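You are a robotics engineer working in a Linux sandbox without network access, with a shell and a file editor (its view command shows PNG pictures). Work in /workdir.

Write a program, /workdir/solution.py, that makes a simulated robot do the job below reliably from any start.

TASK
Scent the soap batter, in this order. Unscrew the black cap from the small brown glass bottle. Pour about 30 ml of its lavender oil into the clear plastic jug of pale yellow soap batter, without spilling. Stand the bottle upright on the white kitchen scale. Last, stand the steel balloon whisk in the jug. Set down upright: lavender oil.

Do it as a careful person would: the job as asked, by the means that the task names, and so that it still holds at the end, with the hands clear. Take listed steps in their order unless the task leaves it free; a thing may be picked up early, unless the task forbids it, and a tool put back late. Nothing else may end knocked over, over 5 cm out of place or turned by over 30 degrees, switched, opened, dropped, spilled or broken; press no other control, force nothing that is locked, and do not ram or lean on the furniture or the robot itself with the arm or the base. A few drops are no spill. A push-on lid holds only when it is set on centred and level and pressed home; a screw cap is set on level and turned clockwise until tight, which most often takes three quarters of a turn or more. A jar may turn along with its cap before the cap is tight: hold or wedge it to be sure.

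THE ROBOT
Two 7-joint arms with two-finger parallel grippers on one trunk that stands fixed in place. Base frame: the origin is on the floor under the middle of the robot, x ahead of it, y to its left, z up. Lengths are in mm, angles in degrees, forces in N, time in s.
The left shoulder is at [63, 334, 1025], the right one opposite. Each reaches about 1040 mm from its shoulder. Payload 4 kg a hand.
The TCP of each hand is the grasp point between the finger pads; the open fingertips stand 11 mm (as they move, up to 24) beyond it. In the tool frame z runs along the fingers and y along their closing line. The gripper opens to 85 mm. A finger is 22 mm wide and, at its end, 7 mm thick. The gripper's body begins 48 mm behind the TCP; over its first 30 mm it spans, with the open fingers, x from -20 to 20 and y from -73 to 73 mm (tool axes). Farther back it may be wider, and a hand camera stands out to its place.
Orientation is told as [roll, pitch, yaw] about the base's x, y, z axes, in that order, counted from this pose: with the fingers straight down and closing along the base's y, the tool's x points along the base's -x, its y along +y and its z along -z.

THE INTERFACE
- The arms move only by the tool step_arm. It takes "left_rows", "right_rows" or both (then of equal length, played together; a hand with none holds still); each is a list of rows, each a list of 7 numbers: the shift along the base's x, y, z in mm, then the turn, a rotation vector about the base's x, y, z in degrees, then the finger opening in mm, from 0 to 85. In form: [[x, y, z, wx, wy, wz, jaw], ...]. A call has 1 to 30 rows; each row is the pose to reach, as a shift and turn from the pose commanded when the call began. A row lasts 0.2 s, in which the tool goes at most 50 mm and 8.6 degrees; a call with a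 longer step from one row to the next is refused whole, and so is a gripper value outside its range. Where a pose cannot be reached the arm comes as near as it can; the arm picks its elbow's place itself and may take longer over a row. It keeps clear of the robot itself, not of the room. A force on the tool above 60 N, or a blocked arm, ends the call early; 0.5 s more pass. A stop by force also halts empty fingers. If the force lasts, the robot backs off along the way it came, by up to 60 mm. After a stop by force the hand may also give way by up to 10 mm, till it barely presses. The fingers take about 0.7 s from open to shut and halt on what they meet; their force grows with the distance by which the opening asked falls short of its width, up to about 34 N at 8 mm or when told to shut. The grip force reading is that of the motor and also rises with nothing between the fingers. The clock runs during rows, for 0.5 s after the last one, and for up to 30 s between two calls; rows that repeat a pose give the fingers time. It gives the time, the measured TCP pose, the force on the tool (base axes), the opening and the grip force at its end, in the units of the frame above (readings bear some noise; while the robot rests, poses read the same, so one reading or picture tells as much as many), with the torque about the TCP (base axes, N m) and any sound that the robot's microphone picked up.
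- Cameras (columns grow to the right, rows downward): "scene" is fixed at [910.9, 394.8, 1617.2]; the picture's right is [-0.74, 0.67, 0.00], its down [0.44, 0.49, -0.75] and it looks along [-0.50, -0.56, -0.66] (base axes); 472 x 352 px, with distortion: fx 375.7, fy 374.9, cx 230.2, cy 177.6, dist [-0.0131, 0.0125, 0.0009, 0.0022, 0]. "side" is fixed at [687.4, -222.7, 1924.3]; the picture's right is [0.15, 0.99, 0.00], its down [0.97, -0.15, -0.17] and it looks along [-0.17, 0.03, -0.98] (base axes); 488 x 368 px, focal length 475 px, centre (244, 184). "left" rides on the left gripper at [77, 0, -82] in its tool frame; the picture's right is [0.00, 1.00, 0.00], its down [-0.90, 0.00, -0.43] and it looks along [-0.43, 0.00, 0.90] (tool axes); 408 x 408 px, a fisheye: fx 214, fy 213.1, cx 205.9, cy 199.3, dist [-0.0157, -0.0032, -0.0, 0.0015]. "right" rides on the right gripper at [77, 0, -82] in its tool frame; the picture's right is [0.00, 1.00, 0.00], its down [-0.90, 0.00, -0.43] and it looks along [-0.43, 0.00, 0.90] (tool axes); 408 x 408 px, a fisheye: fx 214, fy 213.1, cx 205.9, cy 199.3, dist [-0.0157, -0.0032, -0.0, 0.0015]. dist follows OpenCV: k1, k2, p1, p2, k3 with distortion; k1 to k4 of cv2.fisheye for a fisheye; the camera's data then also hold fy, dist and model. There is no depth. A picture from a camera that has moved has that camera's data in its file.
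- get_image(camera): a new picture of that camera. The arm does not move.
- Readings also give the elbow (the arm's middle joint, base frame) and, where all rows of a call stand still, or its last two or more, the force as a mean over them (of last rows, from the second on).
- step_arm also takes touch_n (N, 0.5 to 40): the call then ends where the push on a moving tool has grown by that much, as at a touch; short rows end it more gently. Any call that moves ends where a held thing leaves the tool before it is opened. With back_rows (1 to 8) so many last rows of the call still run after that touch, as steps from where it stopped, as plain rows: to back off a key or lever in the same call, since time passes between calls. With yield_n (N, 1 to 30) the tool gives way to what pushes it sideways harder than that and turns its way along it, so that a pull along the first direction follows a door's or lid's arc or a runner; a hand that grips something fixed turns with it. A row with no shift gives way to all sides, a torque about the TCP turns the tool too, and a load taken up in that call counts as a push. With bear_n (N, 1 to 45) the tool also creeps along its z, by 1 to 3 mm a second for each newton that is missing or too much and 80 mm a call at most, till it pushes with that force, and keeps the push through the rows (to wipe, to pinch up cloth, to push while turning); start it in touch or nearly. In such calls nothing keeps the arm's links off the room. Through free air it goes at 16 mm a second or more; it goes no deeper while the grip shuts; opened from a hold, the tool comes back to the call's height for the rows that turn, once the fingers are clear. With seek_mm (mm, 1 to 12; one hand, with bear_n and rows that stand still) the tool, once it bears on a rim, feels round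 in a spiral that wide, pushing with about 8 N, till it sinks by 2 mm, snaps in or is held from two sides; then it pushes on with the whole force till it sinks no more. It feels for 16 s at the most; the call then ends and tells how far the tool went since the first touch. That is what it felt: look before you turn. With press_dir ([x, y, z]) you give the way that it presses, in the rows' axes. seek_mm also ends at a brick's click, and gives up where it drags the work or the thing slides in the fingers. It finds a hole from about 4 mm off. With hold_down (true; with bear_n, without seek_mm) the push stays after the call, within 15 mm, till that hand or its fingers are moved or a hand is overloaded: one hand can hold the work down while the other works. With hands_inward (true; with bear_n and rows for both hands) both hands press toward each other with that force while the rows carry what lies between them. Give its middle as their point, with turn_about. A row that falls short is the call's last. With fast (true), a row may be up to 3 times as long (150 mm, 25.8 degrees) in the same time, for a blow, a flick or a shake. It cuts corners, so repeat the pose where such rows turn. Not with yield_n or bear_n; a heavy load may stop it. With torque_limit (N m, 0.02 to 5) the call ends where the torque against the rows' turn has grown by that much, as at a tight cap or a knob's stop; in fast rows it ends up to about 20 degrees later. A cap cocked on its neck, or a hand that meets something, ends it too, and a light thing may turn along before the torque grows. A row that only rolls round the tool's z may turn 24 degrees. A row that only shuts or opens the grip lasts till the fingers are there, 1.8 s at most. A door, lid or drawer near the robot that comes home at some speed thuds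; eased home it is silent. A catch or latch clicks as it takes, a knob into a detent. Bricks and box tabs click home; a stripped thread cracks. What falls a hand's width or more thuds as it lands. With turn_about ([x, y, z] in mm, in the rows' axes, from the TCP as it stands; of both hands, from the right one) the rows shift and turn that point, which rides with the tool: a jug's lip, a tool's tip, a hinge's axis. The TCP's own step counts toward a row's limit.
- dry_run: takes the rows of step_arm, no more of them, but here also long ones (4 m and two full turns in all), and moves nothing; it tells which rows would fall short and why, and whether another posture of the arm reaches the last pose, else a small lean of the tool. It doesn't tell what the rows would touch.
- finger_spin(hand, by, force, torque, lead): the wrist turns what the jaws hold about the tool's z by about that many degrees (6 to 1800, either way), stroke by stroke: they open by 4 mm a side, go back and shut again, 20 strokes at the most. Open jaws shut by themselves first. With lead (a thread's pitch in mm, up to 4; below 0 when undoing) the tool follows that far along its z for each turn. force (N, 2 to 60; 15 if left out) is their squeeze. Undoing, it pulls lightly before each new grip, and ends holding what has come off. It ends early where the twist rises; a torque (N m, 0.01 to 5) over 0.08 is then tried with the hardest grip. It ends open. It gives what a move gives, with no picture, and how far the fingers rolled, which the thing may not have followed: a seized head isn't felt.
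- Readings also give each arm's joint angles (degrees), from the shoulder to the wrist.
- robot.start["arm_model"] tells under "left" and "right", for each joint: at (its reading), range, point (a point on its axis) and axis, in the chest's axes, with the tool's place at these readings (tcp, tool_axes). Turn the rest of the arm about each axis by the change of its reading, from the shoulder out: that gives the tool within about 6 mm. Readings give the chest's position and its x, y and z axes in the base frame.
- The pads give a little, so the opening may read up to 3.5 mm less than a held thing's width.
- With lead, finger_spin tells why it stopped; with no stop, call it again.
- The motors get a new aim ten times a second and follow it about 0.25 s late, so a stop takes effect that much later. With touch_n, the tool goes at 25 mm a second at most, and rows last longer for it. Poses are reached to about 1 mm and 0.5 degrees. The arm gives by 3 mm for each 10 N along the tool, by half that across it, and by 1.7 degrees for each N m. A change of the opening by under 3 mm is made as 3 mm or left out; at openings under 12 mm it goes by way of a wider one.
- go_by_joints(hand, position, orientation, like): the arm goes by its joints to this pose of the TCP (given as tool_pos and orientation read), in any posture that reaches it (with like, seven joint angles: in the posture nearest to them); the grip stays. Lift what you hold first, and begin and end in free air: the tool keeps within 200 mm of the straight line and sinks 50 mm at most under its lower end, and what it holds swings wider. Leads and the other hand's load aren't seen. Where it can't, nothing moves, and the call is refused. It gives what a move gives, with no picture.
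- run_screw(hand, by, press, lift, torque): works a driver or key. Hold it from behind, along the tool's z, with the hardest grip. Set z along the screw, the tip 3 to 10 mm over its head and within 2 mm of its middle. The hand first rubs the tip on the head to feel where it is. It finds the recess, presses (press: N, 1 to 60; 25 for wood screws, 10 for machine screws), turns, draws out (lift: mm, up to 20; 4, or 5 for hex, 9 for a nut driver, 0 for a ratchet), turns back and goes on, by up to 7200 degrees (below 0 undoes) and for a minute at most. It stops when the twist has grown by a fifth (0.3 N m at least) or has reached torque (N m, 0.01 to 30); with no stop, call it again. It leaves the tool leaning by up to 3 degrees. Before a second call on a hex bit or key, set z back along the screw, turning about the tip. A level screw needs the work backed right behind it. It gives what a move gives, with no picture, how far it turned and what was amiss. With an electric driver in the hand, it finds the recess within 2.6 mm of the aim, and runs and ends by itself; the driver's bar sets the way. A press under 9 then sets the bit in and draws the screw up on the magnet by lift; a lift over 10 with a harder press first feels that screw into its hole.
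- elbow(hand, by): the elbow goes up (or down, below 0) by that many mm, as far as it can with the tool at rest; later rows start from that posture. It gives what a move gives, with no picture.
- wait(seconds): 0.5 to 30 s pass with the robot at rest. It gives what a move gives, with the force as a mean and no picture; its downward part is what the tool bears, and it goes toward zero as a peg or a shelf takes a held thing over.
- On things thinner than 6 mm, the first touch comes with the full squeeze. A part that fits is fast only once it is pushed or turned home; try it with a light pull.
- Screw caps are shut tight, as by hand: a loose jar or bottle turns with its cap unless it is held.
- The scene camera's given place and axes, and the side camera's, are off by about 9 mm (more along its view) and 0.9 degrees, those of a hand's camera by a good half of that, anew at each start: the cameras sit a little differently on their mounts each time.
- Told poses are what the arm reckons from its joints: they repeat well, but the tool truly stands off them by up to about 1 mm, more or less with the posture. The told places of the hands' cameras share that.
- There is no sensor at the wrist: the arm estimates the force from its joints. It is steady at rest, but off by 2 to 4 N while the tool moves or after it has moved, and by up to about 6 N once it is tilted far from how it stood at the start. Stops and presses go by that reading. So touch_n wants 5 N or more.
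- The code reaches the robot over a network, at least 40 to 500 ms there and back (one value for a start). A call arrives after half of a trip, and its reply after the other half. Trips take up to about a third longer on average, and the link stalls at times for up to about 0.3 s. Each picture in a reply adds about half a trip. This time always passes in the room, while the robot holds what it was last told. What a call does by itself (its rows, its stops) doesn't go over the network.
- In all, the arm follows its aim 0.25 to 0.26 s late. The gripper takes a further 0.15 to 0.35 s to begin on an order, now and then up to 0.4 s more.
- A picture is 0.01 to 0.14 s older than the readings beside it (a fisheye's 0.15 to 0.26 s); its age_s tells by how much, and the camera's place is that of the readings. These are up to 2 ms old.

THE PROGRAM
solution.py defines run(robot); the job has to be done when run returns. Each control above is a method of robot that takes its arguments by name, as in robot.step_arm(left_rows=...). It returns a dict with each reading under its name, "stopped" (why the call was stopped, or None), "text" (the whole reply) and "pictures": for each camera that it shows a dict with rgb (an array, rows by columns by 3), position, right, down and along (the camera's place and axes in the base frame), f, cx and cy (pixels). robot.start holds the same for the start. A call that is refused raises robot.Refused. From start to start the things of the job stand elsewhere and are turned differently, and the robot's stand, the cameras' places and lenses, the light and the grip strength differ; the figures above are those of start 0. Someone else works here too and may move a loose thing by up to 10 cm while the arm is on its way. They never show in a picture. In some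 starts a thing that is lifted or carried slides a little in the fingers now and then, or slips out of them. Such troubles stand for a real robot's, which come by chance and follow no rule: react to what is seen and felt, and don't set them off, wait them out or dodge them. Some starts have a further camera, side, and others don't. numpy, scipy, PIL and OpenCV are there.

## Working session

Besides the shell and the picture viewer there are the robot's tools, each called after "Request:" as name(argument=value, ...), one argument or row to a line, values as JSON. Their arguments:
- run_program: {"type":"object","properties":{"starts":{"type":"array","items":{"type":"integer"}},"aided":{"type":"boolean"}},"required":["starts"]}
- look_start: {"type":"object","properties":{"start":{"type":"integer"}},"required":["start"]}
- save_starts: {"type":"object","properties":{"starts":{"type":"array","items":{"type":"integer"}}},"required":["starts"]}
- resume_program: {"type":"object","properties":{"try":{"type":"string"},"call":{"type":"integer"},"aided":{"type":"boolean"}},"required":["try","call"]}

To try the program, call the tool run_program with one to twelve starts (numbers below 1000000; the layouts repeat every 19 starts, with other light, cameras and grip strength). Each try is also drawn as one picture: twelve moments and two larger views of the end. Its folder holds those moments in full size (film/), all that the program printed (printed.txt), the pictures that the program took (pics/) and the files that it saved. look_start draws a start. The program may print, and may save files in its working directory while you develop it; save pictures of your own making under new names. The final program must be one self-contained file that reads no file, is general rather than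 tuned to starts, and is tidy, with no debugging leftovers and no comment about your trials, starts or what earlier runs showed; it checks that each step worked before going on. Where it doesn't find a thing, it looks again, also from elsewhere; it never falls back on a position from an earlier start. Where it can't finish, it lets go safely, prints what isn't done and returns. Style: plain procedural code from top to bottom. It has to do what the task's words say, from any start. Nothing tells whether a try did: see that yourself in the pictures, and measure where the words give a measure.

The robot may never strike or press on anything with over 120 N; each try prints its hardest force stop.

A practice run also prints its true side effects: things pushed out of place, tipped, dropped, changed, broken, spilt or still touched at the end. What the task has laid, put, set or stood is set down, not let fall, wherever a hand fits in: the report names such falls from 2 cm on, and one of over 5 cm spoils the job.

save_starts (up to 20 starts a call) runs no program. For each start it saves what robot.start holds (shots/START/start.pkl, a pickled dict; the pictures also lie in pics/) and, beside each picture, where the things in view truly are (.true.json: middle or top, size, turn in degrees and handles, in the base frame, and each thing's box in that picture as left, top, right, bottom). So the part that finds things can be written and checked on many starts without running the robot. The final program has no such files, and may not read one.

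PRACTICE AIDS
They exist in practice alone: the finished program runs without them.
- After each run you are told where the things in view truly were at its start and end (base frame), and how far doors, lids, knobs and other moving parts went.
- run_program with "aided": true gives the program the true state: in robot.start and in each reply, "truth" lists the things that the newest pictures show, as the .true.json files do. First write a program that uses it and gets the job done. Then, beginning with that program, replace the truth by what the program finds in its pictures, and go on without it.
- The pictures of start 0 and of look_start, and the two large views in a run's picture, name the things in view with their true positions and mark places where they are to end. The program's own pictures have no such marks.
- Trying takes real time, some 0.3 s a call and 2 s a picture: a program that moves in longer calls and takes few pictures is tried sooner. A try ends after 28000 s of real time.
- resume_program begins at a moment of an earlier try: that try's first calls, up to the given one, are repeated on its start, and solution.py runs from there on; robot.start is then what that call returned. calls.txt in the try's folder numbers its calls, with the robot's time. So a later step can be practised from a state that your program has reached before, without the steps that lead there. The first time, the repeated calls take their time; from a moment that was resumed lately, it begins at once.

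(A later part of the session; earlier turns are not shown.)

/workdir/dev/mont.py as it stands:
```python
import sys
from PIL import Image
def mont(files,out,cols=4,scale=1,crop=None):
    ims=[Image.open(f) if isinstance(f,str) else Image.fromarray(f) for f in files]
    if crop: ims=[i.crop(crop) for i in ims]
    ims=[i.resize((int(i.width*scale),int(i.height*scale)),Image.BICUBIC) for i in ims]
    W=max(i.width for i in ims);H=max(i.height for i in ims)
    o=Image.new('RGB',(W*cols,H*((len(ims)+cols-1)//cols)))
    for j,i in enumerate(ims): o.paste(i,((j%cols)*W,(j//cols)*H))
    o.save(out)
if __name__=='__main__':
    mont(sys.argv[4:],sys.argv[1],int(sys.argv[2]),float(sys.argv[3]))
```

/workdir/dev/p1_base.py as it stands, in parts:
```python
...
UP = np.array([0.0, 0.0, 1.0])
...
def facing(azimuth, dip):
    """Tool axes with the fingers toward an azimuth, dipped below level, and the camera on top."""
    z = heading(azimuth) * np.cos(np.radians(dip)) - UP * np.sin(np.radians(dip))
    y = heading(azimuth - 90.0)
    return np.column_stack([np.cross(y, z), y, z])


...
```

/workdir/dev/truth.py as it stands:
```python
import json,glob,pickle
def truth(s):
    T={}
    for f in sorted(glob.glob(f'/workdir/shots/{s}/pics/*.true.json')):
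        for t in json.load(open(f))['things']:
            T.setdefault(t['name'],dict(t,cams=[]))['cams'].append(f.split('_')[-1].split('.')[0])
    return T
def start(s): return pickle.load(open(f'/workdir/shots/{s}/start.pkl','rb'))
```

View /workdir/dev/a.png

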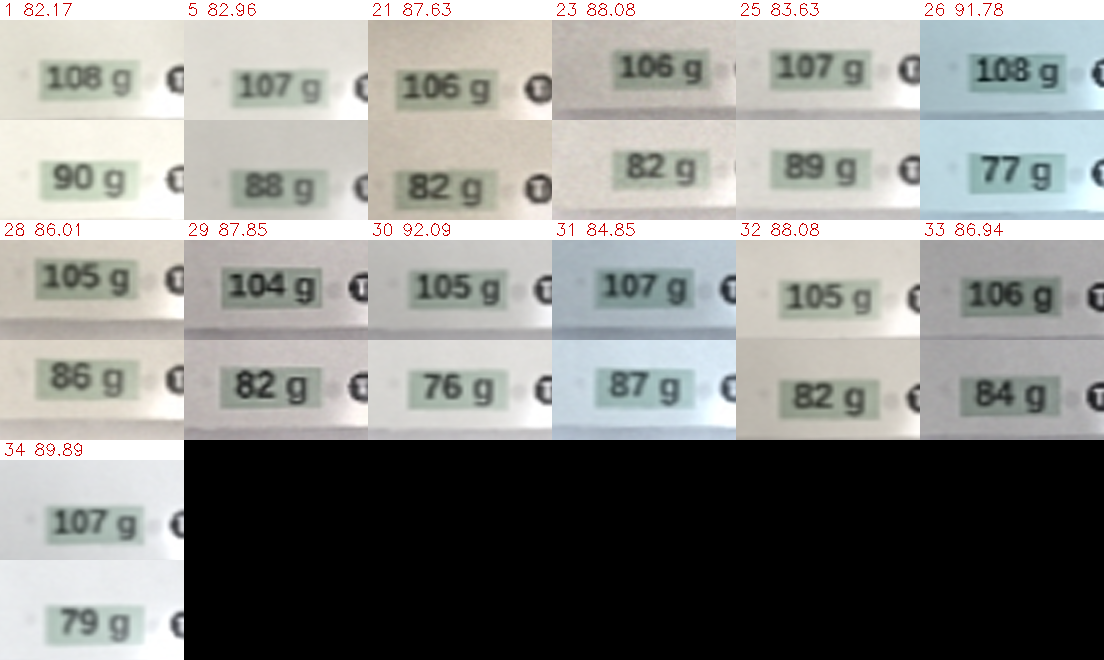

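```bash
cd /workdir && grep -v "set_jaw" runs/012_start34/log.txt | grep -v "pic .* pour/pour" | cut -c1-210 | awk 'NR<48 || (NR>56 && NR<90)'; tail -32 runs/012_start21/log.txt | cut -c1-300
```

```text
6.8 survey/go_to_one_of/travel/follow_route right [400.2, -330.4, 1150.2] [0.1, 27.9, 179.8] F [-0.9, -2.6, 0.4] w 85.3 q [50, -22, 30, 108, 22, 66, -24] 
7.5 survey/go_to_one_of/travel/move/step right [400.2, -330.5, 1150.2] [0.1, 27.9, 179.8] F [-0.9, -2.7, 0.5] w 85.3 q [50, -22, 30, 108, 22, 66, -24] 
17.8 survey/go_to_one_of/travel/follow_route left [399.7, 129.5, 1150.0] [-0.1, 28.0, 179.9] F [-0.2, -0.4, 3.5] w 85.3 q [30, -4, -14, 98, 20, 67, -49] 
18.6 survey/go_to_one_of/travel/move/step left [399.8, 129.5, 1149.9] [-0.2, 27.9, 179.9] F [-0.2, -0.4, 3.5] w 85.3 q [30, -4, -14, 98, 20, 67, -49] 
  pic 0 scene survey/look
      truth lavender oil bottle ([412.0, -132.0, 842.0], 113.0, 0)
      truth plastic funnel jug ([476.0, -271.0, 860.0], 90.0, 0)
      truth kitchen scale pan ([498.0, 130.0, 818.0], -90.0, None)
      truth large balloon whisk ([704.0, -218.0, 817.0], -105.0, 59)
      truth lavender oil bottle cap ([412.0, -132.0, 880.0], 113.0, 0)
  pic 1 right survey/look
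  pic 2 left survey/look
  pic 3 side survey/look
23.5 survey/find/over/go_to_one_of/travel/follow_route left [406.8, 81.3, 993.0] [-0.2, 25.0, -146.2] F [-0.8, 3.0, 4.4] w 85.3 q [40, 19, -18, 101, 34, 66, -106] 
24.3 survey/find/over/go_to_one_of/travel/move/step left [406.9, 81.4, 993.3] [-0.1, 25.0, -146.2] F [-0.7, 2.9, 4.4] w 85.3 q [40, 19, -18, 101, 34, 66, -106] 
  pic 4 left survey/find/look
29.8 survey/find/over/go_to_one_of/travel/follow_route right [444.8, -347.8, 992.9] [0.0, 24.9, -110.7] F [-0.6, -2.0, 2.1] w 85.3 q [100, -42, 88, 109, 24, 60, 52] 
30.6 survey/find/over/go_to_one_of/travel/move/step right [444.8, -348.1, 993.1] [0.1, 24.9, -110.8] F [-0.7, -2.1, 2.1] w 85.3 q [100, -42, 88, 109, 24, 60, 52] 
  pic 5 right survey/find/look
33.2 survey/park/go_to_one_of/travel/follow_route right [429.4, -600.4, 1180.0] [0.0, 29.8, 179.8] F [-0.6, -2.7, -0.8] w 85.3 q [63, -28, 78, 87, 19, 70, 19] 
33.9 survey/park/go_to_one_of/travel/move/step right [429.7, -600.0, 1179.9] [0.0, 29.7, 179.9] F [-0.8, -2.0, -0.7] w 85.3 q [63, -28, 78, 86, 19, 71, 19] 
39.8 grip_bottle/travel/follow_route left [578.0, -79.2, 992.6] [10.8, 51.5, 143.0] F [-1.8, 1.5, -0.5] w 70.3 q [23, 28, -12, 105, 73, -11, -66] 
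43.3 grip_bottle/travel/follow_route left [422.8, -68.8, 990.1] [-0.3, 65.1, 79.8] F [1.4, 1.9, -2.5] w 70.3 q [13, 35, -6, 108, 102, -64, -41] 
44.0 grip_bottle/travel/move/step left [422.8, -69.0, 990.1] [-0.3, 65.1, 79.8] F [1.3, 1.9, -2.5] w 70.3 q [13, 35, -6, 108, 102, -64, -41] 
  pic 6 left grip_bottle/look
46.1 grip_bottle/move/step left [423.3, -68.1, 869.8] [-0.2, 65.2, 79.9] F [0.3, 1.2, -0.3] w 70.3 q [12, 50, -7, 110, 95, -60, -22] 
  pic 7 left grip_bottle/look
47.6 grip_bottle/move/step left [412.2, -126.7, 842.4] [-0.2, 65.2, 79.8] F [-0.9, 3.3, -1.4] w 70.3 q [18, 55, -9, 107, 88, -56, -20] 
  pic 8 left grip_bottle/look
48.5 grip_bottle/move/step left [412.6, -126.3, 842.8] [-0.3, 65.2, 79.8] F [-0.8, 3.3, -1.4] w 70.3 q [18, 55, -9, 107, 88, -56, -20] 
  pic 9 left unscrew_cap/look
59.1 unscrew_cap/reach_cap/travel/follow_route right [409.6, -210.3, 1046.3] [-6.4, -0.4, 94.2] F [-0.2, -2.3, 1.8] w 46.4 q [51, 5, 34, 103, -2, 67, -102] 
60.8 unscrew_cap/reach_cap/travel/follow_route right [380.2, -176.6, 1006.1] [0.1, 0.1, 79.9] F [1.0, -1.5, 1.0] w 46.4 q [50, 9, 29, 105, -5, 67, -120] 
61.5 unscrew_cap/reach_cap/travel/move/step right [380.4, -176.6, 1006.1] [0.1, 0.1, 80.0] F [1.0, -1.5, 1.1] w 46.4 q [50, 9, 29, 105, -5, 67, -119] 
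63.1 unscrew_cap/reach_cap/move/step right [411.6, -132.3, 931.0] [0.2, 0.2, 79.9] F [-0.7, -0.9, 2.1] w 46.4 q [49, 21, 26, 105, -11, 56, -118] 
64.5 unscrew_cap/move/step right [411.8, -132.2, 895.6] [0.1, 0.1, 50.0] F [-0.2, -1.2, 1.8] w 46.4 q [53, 25, 32, 108, -17, 51, -142] 
68.0 unscrew_cap/move/step right [411.6, -132.1, 896.5] [0.2, 0.0, 110.0] F [0.1, -1.5, 0.7] w 28.8 q [42, 24, 17, 108, -9, 50, -90] 
71.3 unscrew_cap/move/step right [411.5, -132.4, 896.2] [0.0, -0.1, 49.9] F [0.4, -0.7, 1.5] w 39.7 q [53, 25, 32, 109, -17, 51, -142] 
74.7 unscrew_cap/move/step right [411.8, -132.2, 896.8] [0.2, -0.1, 110.0] F [0.1, -1.3, 1.2] w 28.8 q [42, 24, 17, 108, -9, 50, -90] 
78.0 unscrew_cap/move/step right [411.3, -131.9, 896.9] [0.0, -0.2, 49.9] F [0.3, -1.5, 1.1] w 40.3 q [53, 25, 32, 109, -17, 51, -142] 
81.4 unscrew_cap/move/step right [411.7, -131.7, 897.7] [0.1, -0.2, 110.1] F [-0.2, -0.5, 1.0] w 28.3 q [42, 23, 17, 108, -9, 50, -90] 
84.9 unscrew_cap/move/step right [411.5, -132.3, 897.7] [0.1, -0.1, 50.1] F [0.4, -0.7, 0.4] w 40.3 q [52, 25, 32, 108, -17, 51, -142] 
88.2 unscrew_cap/move/step right [411.9, -132.0, 898.6] [0.3, -0.1, 110.2] F [0.8, -1.6, 1.5] w 28.8 q [41, 23, 17, 108, -9, 50, -90] 
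91.6 unscrew_cap/move/step right [412.2, -131.8, 898.3] [0.0, -0.1, 50.0] F [-0.6, -0.3, 1.3] w 39.7 q [53, 25, 32, 108, -17, 51, -142] 
94.9 unscrew_cap/move/step right [412.0, -131.7, 898.7] [0.1, 0.0, 110.2] F [0.0, -1.5, 0.8] w 28.8 q [42, 23, 17, 108, -8, 50, -91] 
98.2 unscrew_cap/move/step right [412.4, -132.0, 899.0] [0.0, -0.1, 49.9] F [-0.2, -0.3, 0.3] w 40.3 q [52, 25, 32, 108, -16, 51, -143] 
101.8 unscrew_cap/move/step right [411.2, -132.2, 899.6] [0.1, 0.1, 110.1] F [0.4, 0.3, 0.2] w 28.3 q [42, 23, 17, 108, -8, 50, -91] 
      truth plastic funnel jug ([483.0, -285.0, 860.0], 69.0, 0)
      truth lavender oil bottle cap ([603.0, -221.0, 808.0], 82.0, 1)
131.8 park/go_to_one_of/travel/follow_route right [429.7, -600.4, 1180.3] [0.0, 30.0, 179.8] F [-1.1, -1.9, -0.2] w 85.3 q [-20, 4, 35, 86, -27, 74, 58] 
132.6 park/go_to_one_of/travel/move/step right [429.9, -600.0, 1179.9] [0.0, 30.0, 179.9] F [-0.8, -1.9, -0.3] w 85.3 q [-20, 4, 35, 86, -27, 74, 58] 
137.2 pour/stand_bottle_on_scale/move/step left [497.8, 136.0, 984.8] [0.0, 65.2, 90.1] F [-0.9, -0.8, -2.7] w 39.3 q [-9, 37, 3, 105, 113, -79, -38] 
  pic 11 left pour/stand_bottle_on_scale/look
      truth lavender oil bottle ([498.0, 129.0, 985.0], 123.0, 0)
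139.3 pour/stand_bottle_on_scale/move/step left [497.9, 135.5, 882.3] [0.0, 65.3, 90.1] F [-1.8, 2.0, -1.7] w 39.3 q [-10, 49, 2, 107, 110, -73, -24] 
  pic 12 left pour/stand_bottle_on_scale/look
      truth lavender oil bottle ([498.0, 129.0, 883.0], 123.0, 0)
142.2 pour/stand_bottle_on_scale/lower_until_touch/step left [498.3, 135.5, 860.4] [0.0, 65.3, 90.0] F [-0.8, 0.9, -0.4] w 39.3 q [-10, 52, 2, 106, 109, -72, -22] ["stopped in row 12 (left hand): the force on t
143.0 pour/stand_bottle_on_scale/move/step left [498.3, 135.5, 860.4] [-0.1, 65.3, 90.0] F [-0.7, 0.9, -0.5] w 39.3 q [-10, 52, 2, 106, 109, -72, -22] 
147.6 pour/stand_bottle_on_scale/leave_bottle/move/step left [497.9, 195.0, 1007.8] [0.0, 65.1, 90.1] F [-3.4, 0.5, -3.0] w 70.3 q [-15, 36, 5, 101, 118, -86, -40] 
  pic 13 left pour/stand_bottle_on_scale/look
      truth lavender oil bottle ([498.0, 129.0, 860.0], 123.0, 0)
151.6 pour/_read_scale/go_to_one_of/travel/follow_route right [484.1, -255.5, 1024.2] [-12.9, 24.0, -130.9] F [-0.1, -1.5, 0.5] w 85.3 q [-32, 19, -30, 98, -20, 64, 64] 
154.0 pour/_read_scale/go_to_one_of/travel/follow_route right [420.3, -113.6, 973.2] [-9.4, 35.6, -103.0] F [0.1, -1.2, -0.4] w 85.3 q [-40, 35, -67, 111, -5, 43, 64] 
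155.4 pour/_read_scale/go_to_one_of/travel/follow_route right [396.1, -66.1, 987.2] [-0.3, 44.7, -90.2] F [0.5, -2.6, -0.5] w 85.3 q [-44, 42, -80, 117, 2, 32, 64] 
156.1 pour/_read_scale/go_to_one_of/travel/move/step right [396.1, -66.2, 987.3] [0.3, 45.0, -89.7] F [-0.7, -2.0, 0.5] w 85.3 q [-44, 42, -80, 118, 3, 31, 64] 
  pic 14 right pour/_read_scale
159.3 pour/park/go_to_one_of/travel/follow_route right [490.7, -500.2, 1130.3] [-1.2, 32.7, -160.6] F [0.0, -2.4, 0.4] w 85.3 q [-96, 22, -78, 91, -2, 60, 44] 
160.7 pour/park/go_to_one_of/travel/follow_route right [430.2, -600.5, 1180.6] [-0.1, 30.3, -180.0] F [-0.2, -1.9, 0.2] w 85.3 q [-111, 16, -77, 84, -3, 68, 38] 
161.5 pour/park/go_to_one_of/travel/move/step right [430.4, -600.2, 1180.2] [-0.1, 30.2, -179.9] F [-0.1, -1.8, 0.1] w 85.3 q [-110, 16, -77, 84, -3, 68, 38] 
164.3 pour/move/step left [497.8, 135.2, 860.8] [0.0, 65.3, 90.1] F [-2.9, 2.5, -2.2] w 70.3 q [-10, 52, 2, 107, 109, -72, -22] 
174.2 pour/pour/carry_to_jug/move/step left [467.5, -249.2, 984.1] [-0.3, 64.9, 126.5] F [-1.4, 2.7, -2.9] w 39.3 q [60, 35, 7, 109, 0, -29, -4] 
175.8 pour/pour/carry_to_jug/move/step left [464.7, -283.6, 984.4] [0.2, 64.8, 130.0] F [-2.1, 1.8, -1.4] w 39.3 q [69, 38, 13, 103, -11, -24, -1] 
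180.0 pour/pour/move/step left [437.0, -296.3, 968.1] [61.5, 24.7, 178.2] F [-0.2, 1.2, -1.2] w 39.3 q [18, 52, -49, 98, 14, -13, -32] 
180.7 pour/pour/move/step left [437.0, -296.2, 967.9] [61.4, 24.7, 178.2] F [0.0, 1.1, -1.1] w 39.3 q [18, 52, -49, 98, 14, -13, -32] 
      truth lavender oil bottle ([440.0, -301.0, 965.0], 146.0, 56)
182.1 pour/pour/move/step left [436.6, -296.8, 969.1] [62.7, 22.6, 178.7] F [0.0, 2.2, -2.0] w 39.3 q [17, 54, -51, 97, 14, -12, -33] 
      truth lavender oil bottle ([440.0, -302.0, 966.0], 145.0, 58)
183.3 pour/pour/move/step left [436.7, -296.9, 970.9] [63.6, 21.0, 179.0] F [-1.4, 1.5, -2.1] w 39.3 q [16, 55, -53, 97, 15, -12, -33] 
      truth lavender oil bottle ([439.0, -302.0, 968.0], 143.0, 60)
252.3 stand_whisk_in_jug/travel/follow_route right [719.1, -139.0, 999.8] [-0.4, 15.3, -175.2] F [1.1, 0.3, -1.8] w 84.7 q [18, 44, 3, 51, 1, 70, -12] 
253.1 stand_whisk_in_jug/travel/move/step right [719.0, -139.1, 999.9] [-0.4, 15.3, -175.2] F [1.1, 0.4, -1.8] w 84.7 q [18, 44, 3, 51, 1, 70, -12] 
  pic 47 right stand_whisk_in_jug/look
254.9 stand_whisk_in_jug/move/step right [786.7, -119.4, 869.6] [0.0, 15.1, -175.1] F [-0.7, -2.2, 1.3] w 84.7 q [18, 61, 3, 40, 0, 64, -12] 
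  pic 48 right stand_whisk_in_jug/look
256.6 stand_whisk_in_jug/set_jaw/step right [786.2, -119.3, 869.5] [0.1, 15.1, -175.0] F [-0.5, -1.9, 0.7] w 34.3 q [18, 61, 3, 40, 0, 64, -12] 
258.2 stand_whisk_in_jug/move/step right [798.4, -118.6, 826.3] [0.1, 15.1, -175.1] F [0.9, 0.8, 0.4] w 34.3 q [18, 66, 3, 38, 0, 62, -12] 
259.4 stand_whisk_in_jug/set_jaw/step right [798.3, -118.6, 826.0] [0.1, 15.1, -175.1] F [-0.1, 0.0, -0.2] w 18.0 q [18, 66, 3, 38, 0, 62, -12] 
  pic 49 right stand_whisk_in_jug/look
262.3 stand_whisk_in_jug/move/step right [719.6, -139.4, 999.3] [0.1, 15.2, -175.0] F [0.6, -0.7, -0.7] w 18.0 q [19, 44, 3, 51, 1, 70, -12] 
266.4 stand_whisk_in_jug/travel/follow_route right [918.7, -265.8, 1080.2] [39.1, 54.9, -131.9] F [-1.5, 1.3, 0.3] w 18.0 q [1, 44, -8, 67, 44, 8, -16] 
REFUSED stand_whisk_in_jug/travel/follow_route it found no way there; nothing moved {'hand': 'right', 'position': [699.2330911570681, -111.74737183674114, 1086.564912189957], 'orientation': [66.1682255317326, 62.93872149008288, -43.43193345760697], 'like': [-19.94897725467819, 44.454815555378815, -2
270.5 stand_whisk_in_jug/travel/follow_route right [750.6, 49.6, 1323.4] [111.3, 59.6, -9.8] F [0.7, -1.3, 0.1] w 18.0 q [-2, 40, -26, 69, 75, -46, -28] 
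273.7 stand_whisk_in_jug/travel/follow_route right [465.2, -115.1, 1113.1] [77.9, 72.6, 5.4] F [0.6, -1.8, 0.0] w 18.0 q [-26, 44, -27, 92, 121, -92, -33] 
274.8 stand_whisk_in_jug/travel/follow_route right [422.6, -148.8, 1098.8] [75.5, 76.9, 7.7] F [1.9, -1.1, -0.3] w 18.0 q [-30, 44, -29, 95, 128, -96, -34] 
275.6 stand_whisk_in_jug/travel/move/step right [422.9, -149.2, 1098.8] [75.4, 76.9, 7.6] F [1.8, -0.9, 0.2] w 18.0 q [-30, 44, -29, 95, 128, -96, -34] 
  pic 50 right stand_whisk_in_jug/look
      truth large balloon whisk ([435.0, -151.0, 1049.0], -40.0, 64)
  pic 51 scene stand_whisk_in_jug/look
  pic 52 left stand_whisk_in_jug/look
278.3 stand_whisk_in_jug/move/step right [422.4, -148.3, 978.5] [75.7, 76.9, 7.9] F [1.2, -1.3, -0.4] w 18.0 q [-28, 57, -25, 97, 132, -89, -22] 
280.4 stand_whisk_in_jug/lower_until_touch/step right [422.6, -148.6, 965.7] [74.5, 76.7, 6.5] F [0.1, -1.3, 2.5] w 18.0 q [-28, 59, -24, 97, 133, -88, -20] ["stopped in row 8 (right hand): the force on the tool changed by as much as was asked; the commanded pose now lies on the row's line, as far a
  pic 53 right stand_whisk_in_jug/look
      truth large balloon whisk ([435.0, -151.0, 916.0], -40.0, 64)
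281.3 stand_whisk_in_jug/move/step right [422.7, -148.7, 966.6] [75.4, 77.1, 7.4] F [0.5, -1.6, 0.1] w 18.0 q [-28, 59, -24, 97, 133, -88, -21] 
282.4 stand_whisk_in_jug/set_jaw/step right [422.8, -148.6, 966.8] [75.4, 77.1, 7.9] F [0.8, -1.6, 1.7] w 26.5 q [-27, 59, -24, 97, 133, -88, -21] 
283.6 stand_whisk_in_jug/set_jaw/step right [422.7, -148.6, 966.8] [75.3, 77.1, 7.3] F [1.1, -1.0, 1.4] w 60.5 q [-28, 59, -24, 97, 133, -88, -21] 
285.4 stand_whisk_in_jug/move/step right [448.7, -214.7, 976.7] [77.9, 77.2, 10.2] F [1.0, -0.5, 0.2] w 60.5 q [-31, 60, -22, 87, 136, -98, -25] 
  pic 54 right stand_whisk_in_jug/look
      truth large balloon whisk ([441.0, -152.0, 893.0], -49.0, 60)
286.7 stand_whisk_in_jug/rise_clear/step right [448.8, -213.6, 1017.2] [78.0, 77.2, 10.4] F [2.1, -1.7, 0.0] w 60.5 q [-32, 56, -23, 88, 134, -101, -28] 
  pic 55 right stand_whisk_in_jug/look
```

View /workdir/runs/012_start34/film.png

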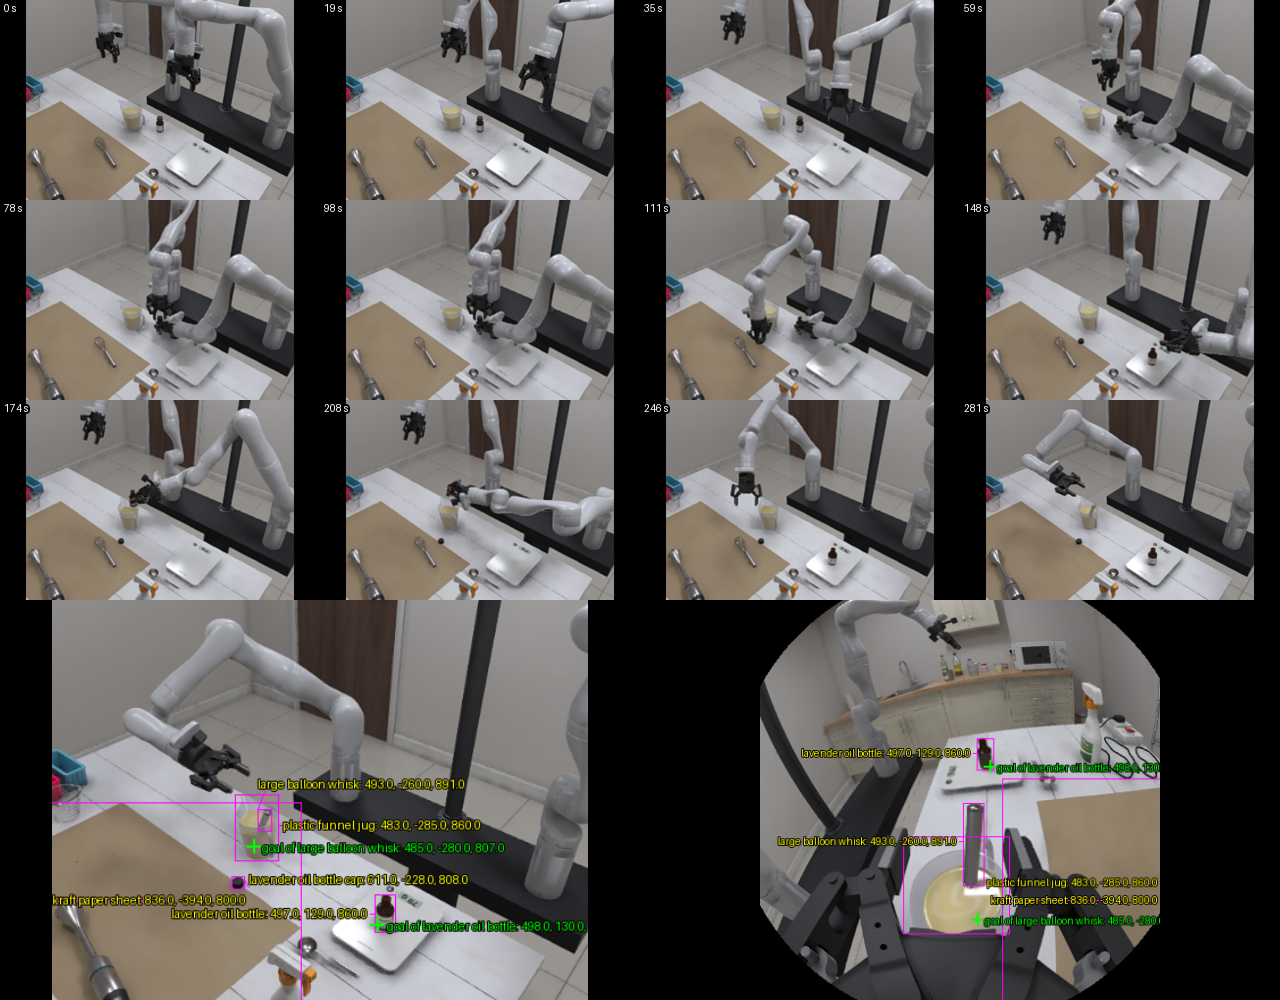

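```bash
cd /workdir && grep "put_cap_down" runs/012_start34/log.txt | cut -c1-200; cat > dev/data.py <<'E'
import pickle,sys,glob,re
import numpy as np
from scipy.spatial.transform import Rotation
NAMES={"lavender oil bottle":"bottle","plastic funnel jug":"jug","kitchen scale pan":"scale","large balloon whisk":"whisk","lavender oil bottle cap":"cap"}
def runs(*pats): return sorted(sum([glob.glob('/workdir/runs/'+a) for a in pats],[]))
def pics(r): return pickle.load(open(f'{r}/pics.pkl','rb'))
def startof(r): return pickle.load(open(f'{r}/start.pkl','rb'))
def tl(state,hand):
    P=np.eye(4);P[:3,:3]=Rotation.from_euler('xyz',state[hand+'_orientation'],degrees=True).as_matrix()@np.diag([-1.,1,-1]);P[:3,3]=state[hand+'_tool_pos'];return P
def tr(p): return {NAMES[t['name']]:t for t in p.get('truth') or [] if t['name'] in NAMES}
E
cat > dev/v1.py <<'E'
from data import *
np.set_printoptions(precision=1,suppress=True,linewidth=200)
for r in runs('011*','012*'):
    print(r); out=[]
    for i,p in enumerate(pics(r)):
        T=tr(p); s=p['state']
        for h,n,w in (('left','bottle',40),('right','whisk',18)):
            if abs(s[h+'_gripper_width']-w)<3 and n in T and (i<16 or i>40):
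                c=np.linalg.inv(tl(s,h))@np.append(T[n]['centre'],1); out.append(f'{i}{n[0]}{c[:3]}')
    print('  ',' '.join(out))
print(T.get('whisk'), tr(pics(r)[20])['bottle'])
E
cd dev && python v1.py
```

```text
109.1 put_cap_down/move/step right [601.8, -220.6, 836.4] [-0.1, 0.0, 80.1] F [0.3, 0.0, 2.8] w 28.3 q [24, 45, 22, 81, -18, 57, -97] 
111.3 put_cap_down/lower_until_touch/step right [602.4, -220.6, 824.8] [-0.1, 0.0, 80.2] F [0.4, -0.2, 2.3] w 28.3 q [23, 46, 22, 81, -19, 56, -97] ["stopped in row 8 (right hand): the force on the to
112.5 put_cap_down/set_jaw/step right [602.4, -220.6, 824.7] [-0.1, 0.0, 80.2] F [1.0, -0.6, 1.0] w 45.6 q [23, 46, 22, 81, -19, 56, -97] 
114.7 put_cap_down/rise_clear/step right [601.5, -221.0, 1000.1] [-0.1, 0.0, 80.2] F [0.3, -0.5, -0.7] w 45.6 q [24, 36, 25, 66, -14, 80, -101] 
/workdir/runs/011_start1
   9b[2.5 0.  4.7] 10b[ 2.5 -0.3  4.9] 11b[2.3 0.  5.2] 12b[ 1.6 -0.2  5. ] 15b[-2.7 -0.   2.1] 41b[-2.5 -0.1  1.9] 42b[-4.6  0.3  1.2] 43b[-4.5 -0.3  0.5] 49w[-54.9  -0.5  13.3] 50w[-54.1   0.1  13.5] 51w[-54.7  -0.3  13.2]
/workdir/runs/011_start5
   9b[ 1.5 -0.   5.4] 10b[ 2.6 -0.1  5.1] 11b[-3.8  0.5 13.1] 12b[-3.9 -0.5 12.1] 15b[-3.6 -0.2 12.9] 41b[-3.7 -0.5 13.3] 42b[-4.6 -0.4 12.8] 43b[-4.  -0.4 12.6] 49w[-53.3   0.4   4. ] 50w[-53.7  -0.2   4.6] 51w[-53.6  -0.8   4.1]
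/workdir/runs/012_start21
   9b[2.6 1.3 5.4] 10b[2.9 1.9 5. ] 11b[1.8 1.2 5.7] 12b[1.6 1.3 5.3] 15b[1.4 0.7 6.1] 41b[ 0.7 -0.6  6.6] 42b[1.8 1.  6.1] 43b[2.2 0.9 6.1] 49w[-51.1   0.1  -4.5] 50w[-51.2  -0.7  -3.3] 51w[-51.2  -0.7  -3.3] 52w[-51.2  -0.7  -3.3] 53w[-51.1  -0.7  -3.7]
/workdir/runs/012_start23
   9b[ 2.9 -1.3  5.3] 10b[ 2.5 -1.   5. ] 11b[ 2.2 -0.5  5.2] 12b[ 2.4 -1.   5.9] 15b[-1.6 -0.1  3.4] 41b[-2.1 -0.3  3.2] 42b[-0.2 -0.5 -0.5] 43b[-0.1 -0.7 -0.9] 49w[-54.8  -0.4  16.9] 50w[-54.9  -0.3  17.4] 51w[-54.9  -0.3  17.4] 52w[-54.9  -0.3  17.4] 53w[-55.    0.4  16.8]
/workdir/runs/012_start25
   9b[1.9 0.1 5.4] 10b[2.8 0.  5.1] 11b[ 2.2 -0.4  5.5] 12b[2.1 0.  5.4] 15b[2.7 0.2 6.7] 41b[2.8 0.4 6.1] 42b[2.5 0.3 6.5] 43b[3.  0.1 6.3] 49w[-54.9   0.   14.9] 50w[-54.6  -0.7  14.9] 51w[-54.6  -0.7  14.9] 52w[-54.6  -0.7  14.9] 53w[-54.4  -0.5  14.3]
/workdir/runs/012_start26
   9b[2.3 0.9 4.7] 10b[2.1 0.5 4.5] 11b[ 2.1 -0.1  5.2] 12b[2.1 0.8 5.9] 15b[ 1.9 -0.4  6.4] 41b[ 1.8 -1.1  6.5] 42b[ 2.5 -0.2  6.7] 43b[2.3 0.8 6.8] 49w[-52.6  -0.5   0.2]
/workdir/runs/012_start27
   9b[ 2.4 -0.1  4.3] 10b[ 1.6 -0.   5.1]
/workdir/runs/012_start28
   9b[1.7 0.1 5.5] 10b[ 1.7 -0.   5.5] 11b[ 2.3 -0.4  5.3] 12b[1.2 0.1 5.2] 15b[2.  0.  5.3] 41b[ 1.2 -0.3  5.8] 42b[ 1.2 -0.   5.4] 43b[ 1.2 -0.   5.8] 49w[-54.9  -0.1  16.8] 50w[-54.9  -0.1  19.7] 51w[-54.9  -0.1  19.7] 52w[-54.9  -0.1  19.7] 53w[-59.2  -0.3  19.4]
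/workdir/runs/012_start29
   9b[1.9 0.  5.3] 10b[2.7 0.  4.8] 11b[2.1 0.1 5.4] 12b[ 2.7 -0.2  4.7] 15b[2.  0.6 5.1] 41b[1.7 0.6 5.1] 42b[ 2.  -0.2  5.5] 43b[2.3 0.3 4.9] 49w[-53.2   0.3   6.5] 50w[-53.2  -0.5   6.6] 51w[-53.2  -0.5   6.6] 52w[-53.2  -0.5   6.6] 53w[-53.4  -0.1   6.5]
/workdir/runs/012_start30
   9b[ 2.  -0.2  5.3] 10b[ 2.9 -0.1  5. ] 11b[ 2.2 -0.1  6.1] 12b[3.  0.7 4.8] 15b[1.4 0.9 5.8] 41b[1.7 0.5 6.3] 42b[2.  0.1 5.6] 43b[ 1.9 -0.4  6.3] 49w[-54.1  -0.2  13.4] 50w[-54.1   0.1  13. ] 51w[-54.1   0.1  13. ] 52w[-54.1   0.1  13. ] 53w[-54.1  -0.9  13.5]
/workdir/runs/012_start31
   9b[ 1.8 -0.2  5.4] 10b[ 1.7 -0.1  5.3] 11b[ 2.5 -0.7  5.3] 12b[2.  0.1 5.3] 15b[ 3.5 -0.5  5.5] 41b[ 3.  -0.3  5.1] 42b[2.2 0.2 4.9] 43b[ 2.1 -0.   6.1] 49w[-55.1   0.7  13.7] 50w[-55.3  -0.2  13.9] 51w[-55.3  -0.2  13.9] 52w[-55.3  -0.2  13.9] 53w[-55.7  -0.7  12.5]
/workdir/runs/012_start32
   9b[1.9 0.  5.4] 10b[ 2.8 -0.1  5. ] 11b[2.  0.4 4.9] 12b[3.  0.1 4.5] 15b[ 2.3 -0.2  4.5] 41b[ 2.  -0.3  4.6] 42b[ 2.2 -0.2  4.8] 43b[ 2.1 -0.1  5.3]
/workdir/runs/012_start33
   9b[ 2.6 -0.4  5.2] 10b[ 1.8 -0.4  5.6] 11b[ 1.9 -0.6  5.7] 12b[ 2.1 -0.   5.5] 15b[ 0.5 -0.1  4.2] 41b[0.9 0.4 3.9] 42b[1.1 0.  4. ] 43b[ 1.  -0.2  4.4] 49w[-55.7  -0.5  13.7]
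/workdir/runs/012_start34
   9b[ 1.6 -0.3  5.7] 10b[ 2.6 -0.2  5.1] 11b[ 3.1 -0.2  6.3] 12b[ 3.4 -0.1  5.6] 15b[ 1.6 -1.2  6. ] 41b[ 1.7 -0.7  6.4] 42b[2.7 0.6 6.1] 43b[3.  0.4 6.1] 49w[-53.5   0.1   4.2] 50w[-53.8  -0.1   3.9] 51w[-53.8  -0.1   3.9] 52w[-53.8  -0.1   3.9] 53w[-53.7  -0.9   4. ]
{'name': 'large balloon whisk', 'centre': [493.0, -260.0, 891.0], 'size': [206.0, 46.0, 47.0], 'yaw': -111.0, 'tilt': 91, 'foot_top_z': [791.0, 992.0]} {'name': 'lavender oil bottle', 'centre': [439.0, -302.0, 968.0], 'size': [40.0, 40.0, 85.0], 'yaw': 143.0, 'tilt': 60, 'foot_top_z': [922.0, 1013.0]}
```

```bash
cd /workdir && cat > dev/v1.py <<'E'
from data import *
from p1_base import *
np.set_printoptions(precision=1,suppress=True,linewidth=200)
AX=facing(0,25).T@UP
for r in runs('011*','012*'):
    out=[]
    for i,p in enumerate(pics(r)):
        T=tr(p); s=p['state']
        if abs(s['left_gripper_width']-40)<3 and 'bottle' in T and (i<16 or i>39):
            t=np.degrees(np.arccos((tl(s,'left')[:3,:3]@AX)[2])); out.append(f'{i}:{t:.1f}/{T["bottle"]["tilt"]}')
    print(r[-7:],' '.join(out))
from mont import mont
P=pics(runs('011_start5')[0]);Q=pics(runs('011_start1')[0]);R=pics(runs('012_start23')[0])
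mont([P[i]['rgb'] for i in (9,11,15,43)]+[Q[i]['rgb'] for i in (9,11,15,43)]+[R[i]['rgb'] for i in (9,11,15,43)],'a.png',4,2,(110,150,310,350))
E
cd dev && python v1.py
```

```text
_start1 9:0.1/0 10:0.1/0 11:0.1/0 12:0.0/7 15:55.9/56 40:80.1/80 41:82.2/82 42:0.3/1 43:0.2/1
_start5 9:0.2/0 10:0.2/0 11:0.2/0 12:0.2/0 15:55.9/56 40:79.8/80 41:83.0/83 42:0.2/0 43:0.2/0
start21 9:0.0/0 10:0.0/0 11:0.0/0 12:0.1/0 15:56.1/56 40:80.0/80 41:87.6/87 42:0.2/0 43:0.2/0
start23 9:0.2/0 10:0.2/0 11:0.1/3 12:0.1/3 15:56.1/56 40:79.9/80 41:88.1/88 42:0.1/5 43:0.0/5
start25 9:0.0/0 10:0.0/0 11:0.2/0 12:0.2/0 15:56.0/56 40:79.6/80 41:83.6/84 42:0.1/0 43:0.1/0
start26 9:0.1/0 10:0.1/0 11:0.4/0 12:0.3/0 15:56.2/56 40:80.2/80 41:91.8/92 42:0.1/0 43:0.1/0
start27 9:nan/0 10:nan/0
start28 9:0.0/0 10:0.0/0 11:0.2/0 12:0.0/0 15:56.2/56 40:79.8/80 41:86.0/86 42:0.2/0 43:0.3/0
start29 9:0.2/0 10:0.2/0 11:0.1/0 12:0.1/0 15:56.0/56 40:79.9/80 41:87.9/88 42:0.4/0 43:0.4/0
start30 9:0.2/0 10:0.2/0 11:0.3/0 12:0.2/0 15:56.0/56 40:80.0/80 41:92.1/92 42:0.0/0 43:0.0/0
start31 9:0.1/0 10:0.0/0 11:0.1/0 12:0.1/0 15:55.9/56 40:80.0/80 41:84.9/85 42:0.1/0 43:0.1/0
start32 9:0.2/0 10:0.2/0 11:0.3/0 12:0.3/0 15:56.0/56 40:80.2/80 41:88.1/88 42:0.2/0 43:0.2/0
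start33 9:0.1/0 10:0.1/0 11:0.1/0 12:0.1/1 15:56.0/56 40:80.0/80 41:86.9/87 42:0.2/0 43:0.2/0
start34 9:0.2/0 10:0.2/0 11:0.2/0 12:0.3/0 15:55.8/56 40:79.9/80 41:89.9/90 42:0.3/1 43:0.2/0/workdir/dev/v1.py:10: RuntimeWarning: invalid value encountered in arccos
  t=np.degrees(np.arccos((tl(s,'left')[:3,:3]@AX)[2])); out.append(f'{i}:{t:.1f}/{T["bottle"]["tilt"]}')
```

View /workdir/dev/a.png

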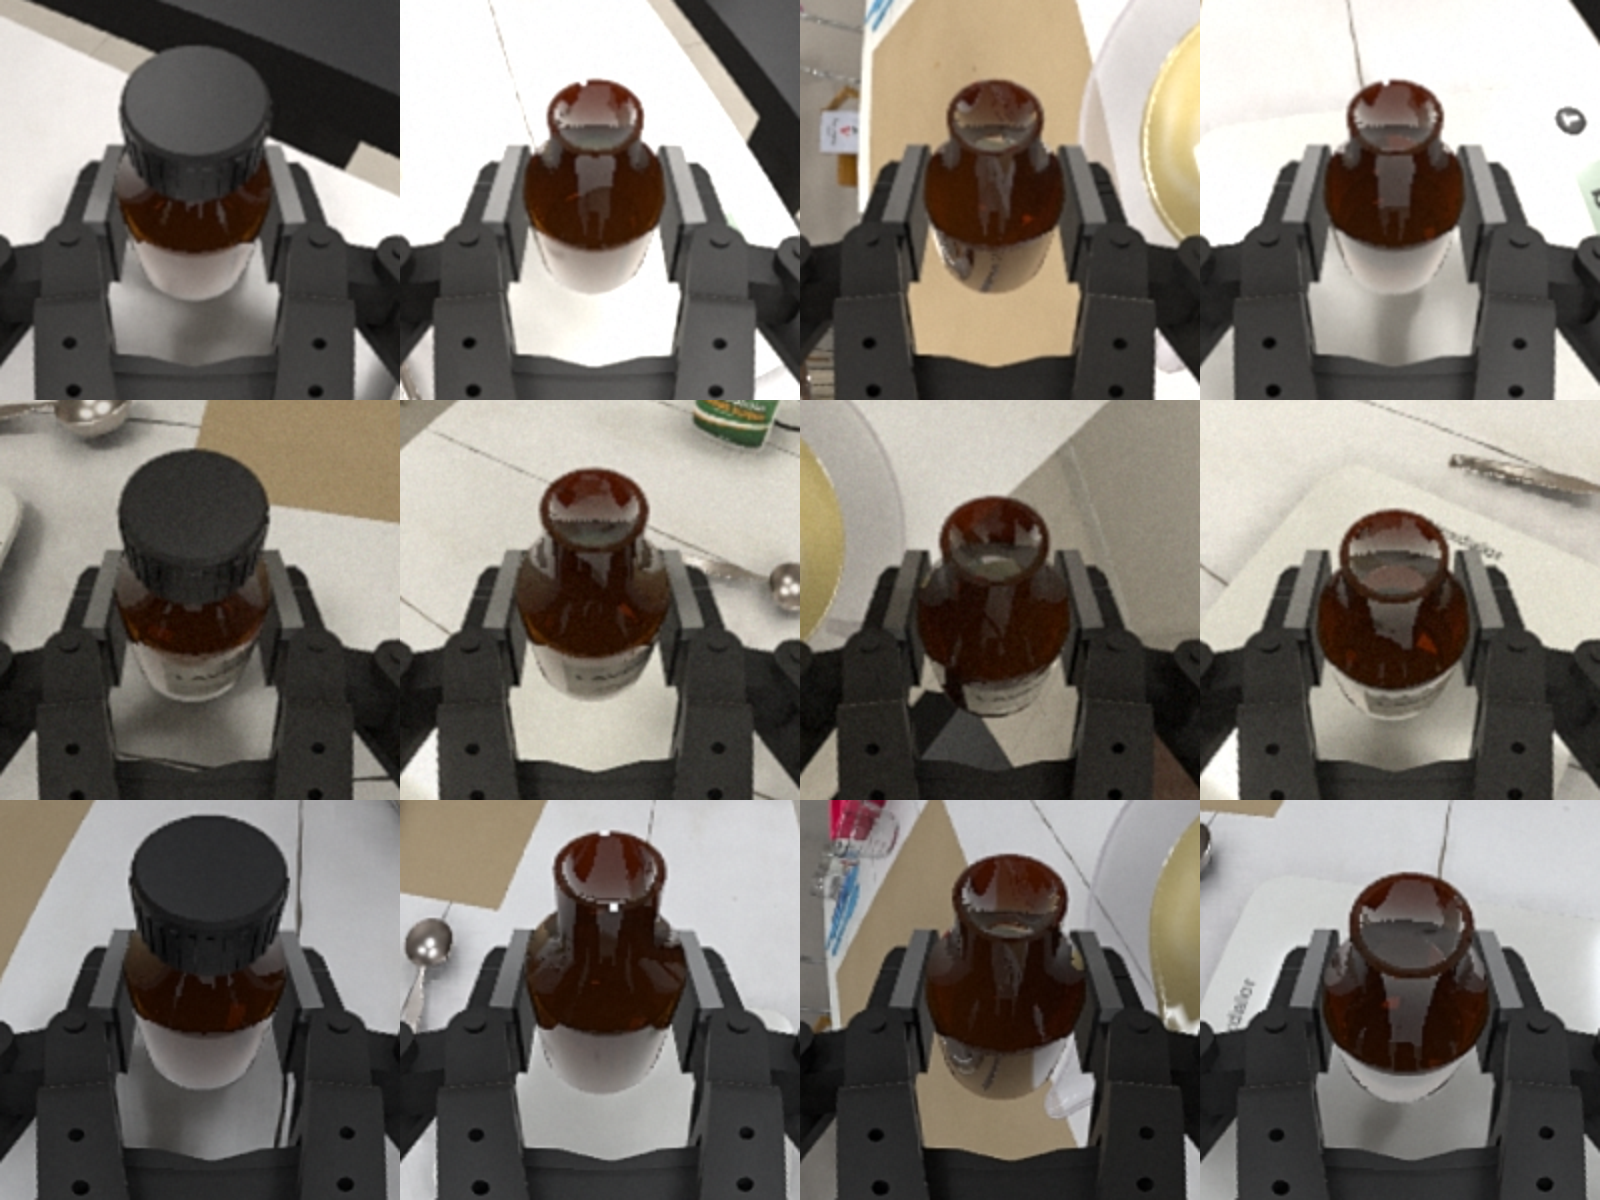

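```bash
cd /workdir && cat > dev/v1.py <<'E'
from data import *
from truth import truth
for r in runs('011*','012*'):
    s=int(r.split('start')[1]); T0=truth(s%19); P=pics(r); S=tr(startof(r))
    print(s,[ (n[:9],T0[n].get('centre',T0[n].get('top'))[:2], S[k].get('centre',S[k].get('top'))[:2]) for n,k in NAMES.items() if k!='cap' and n in T0], [tr(P[i])['bottle']['centre'][:2] for i in (0,6,7,8)], list(startof(r)['pictures']))
E
cd dev && python v1.py
```

```text
1 [('lavender ', [538.0, -33.0], [538.0, -33.0]), ('plastic f', [436.0, -287.0], [436.0, -287.0]), ('kitchen s', [498.0, 130.0], [498.0, 130.0]), ('large bal', [749.0, -337.0], [749.0, -337.0])] [[538.0, -33.0], [538.0, -33.0], [538.0, -33.0], [538.0, -33.0]] ['scene', 'right', 'left', 'side']
5 [('lavender ', [339.0, 11.0], [339.0, 11.0]), ('plastic f', [431.0, -323.0], [431.0, -323.0]), ('kitchen s', [448.0, 180.0], [448.0, 180.0]), ('large bal', [730.0, -142.0], [730.0, -142.0])] [[339.0, 11.0], [339.0, 11.0], [339.0, 11.0], [339.0, 11.0]] ['scene', 'right', 'left', 'side']
21 [('lavender ', [452.0, 5.0], [452.0, 5.0]), ('plastic f', [461.0, -172.0], [461.0, -172.0]), ('kitchen s', [548.0, 180.0], [548.0, 180.0]), ('large bal', [748.0, -123.0], [748.0, -123.0])] [[452.0, 5.0], [452.0, 5.0], [452.0, 5.0], [452.0, 5.0]] ['scene', 'right', 'left', 'side']
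23 [('lavender ', [526.0, -91.0], [526.0, -91.0]), ('plastic f', [405.0, -253.0], [405.0, -253.0]), ('kitchen s', [498.0, 180.0], [498.0, 180.0]), ('large bal', [801.0, -124.0], [801.0, -124.0])] [[526.0, -91.0], [526.0, -91.0], [526.0, -91.0], [526.0, -91.0]] ['scene', 'right', 'left', 'side']
25 [('lavender ', [521.0, -143.0], [521.0, -143.0]), ('plastic f', [457.0, -327.0], [457.0, -327.0]), ('kitchen s', [498.0, 180.0], [498.0, 180.0]), ('large bal', [775.0, -210.0], [775.0, -210.0])] [[521.0, -143.0], [521.0, -143.0], [521.0, -143.0], [521.0, -143.0]] ['scene', 'right', 'left', 'side']
26 [('lavender ', [570.0, 3.0], [570.0, 3.0]), ('plastic f', [395.0, -403.0], [395.0, -403.0]), ('kitchen s', [498.0, 130.0], [498.0, 130.0]), ('large bal', [851.0, -382.0], [851.0, -382.0])] [[570.0, 3.0], [570.0, 3.0], [570.0, 3.0], [570.0, 3.0]] ['scene', 'right', 'left', 'side']
27 [('lavender ', [348.0, 35.0], [348.0, 35.0]), ('plastic f', [457.0, -378.0], [457.0, -378.0]), ('kitchen s', [498.0, 180.0], [498.0, 180.0]), ('large bal', [727.0, -246.0], [727.0, -246.0])] [[348.0, 35.0], [348.0, 35.0], [348.0, 35.0], [348.0, 35.0]] ['scene', 'right', 'left', 'side']
28 [('lavender ', [623.0, -58.0], [623.0, -58.0]), ('plastic f', [452.0, -29.0], [452.0, -29.0]), ('kitchen s', [548.0, 180.0], [548.0, 180.0]), ('large bal', [820.0, -192.0], [820.0, -192.0])] [[623.0, -58.0], [623.0, -58.0], [623.0, -58.0], [623.0, -58.0]] ['scene', 'right', 'left', 'side']
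29 [('lavender ', [422.0, -68.0], [422.0, -68.0]), ('plastic f', [416.0, -200.0], [416.0, -200.0]), ('kitchen s', [498.0, 180.0], [498.0, 180.0]), ('large bal', [783.0, -103.0], [783.0, -103.0])] [[422.0, -68.0], [422.0, -68.0], [422.0, -68.0], [422.0, -68.0]] ['scene', 'right', 'left', 'side']
30 [('lavender ', [549.0, -87.0], [549.0, -87.0]), ('plastic f', [429.0, -420.0], [429.0, -420.0]), ('kitchen s', [498.0, 130.0], [498.0, 130.0]), ('large bal', [712.0, -174.0], [712.0, -174.0])] [[549.0, -87.0], [549.0, -87.0], [549.0, -87.0], [549.0, -87.0]] ['scene', 'right', 'left', 'side']
31 [('lavender ', [521.0, -202.0], [521.0, -202.0]), ('plastic f', [491.0, -399.0], [491.0, -399.0]), ('kitchen s', [498.0, 180.0], [498.0, 180.0]), ('large bal', [774.0, -142.0], [774.0, -142.0])] [[521.0, -202.0], [521.0, -202.0], [521.0, -202.0], [521.0, -202.0]] ['scene', 'right', 'left', 'side']
32 [('lavender ', [462.0, -13.0], [462.0, -13.0]), ('plastic f', [469.0, -189.0], [469.0, -189.0]), ('kitchen s', [548.0, 230.0], [548.0, 230.0]), ('large bal', [809.0, -104.0], [809.0, -104.0])] [[462.0, -13.0], [462.0, -13.0], [462.0, -13.0], [462.0, -13.0]] ['scene', 'right', 'left', 'side']
33 [('lavender ', [482.0, -57.0], [482.0, -57.0]), ('plastic f', [396.0, -223.0], [396.0, -223.0]), ('kitchen s', [448.0, 180.0], [448.0, 180.0]), ('large bal', [723.0, -166.0], [723.0, -167.0])] [[482.0, -57.0], [482.0, -57.0], [482.0, -57.0], [482.0, -57.0]] ['scene', 'right', 'left', 'side']
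34 [('lavender ', [412.0, -132.0], [412.0, -132.0]), ('plastic f', [476.0, -271.0], [476.0, -271.0]), ('kitchen s', [498.0, 130.0], [498.0, 130.0]), ('large bal', [704.0, -218.0], [704.0, -218.0])] [[412.0, -132.0], [412.0, -132.0], [412.0, -132.0], [412.0, -132.0]] ['scene', 'right', 'left', 'side']
```

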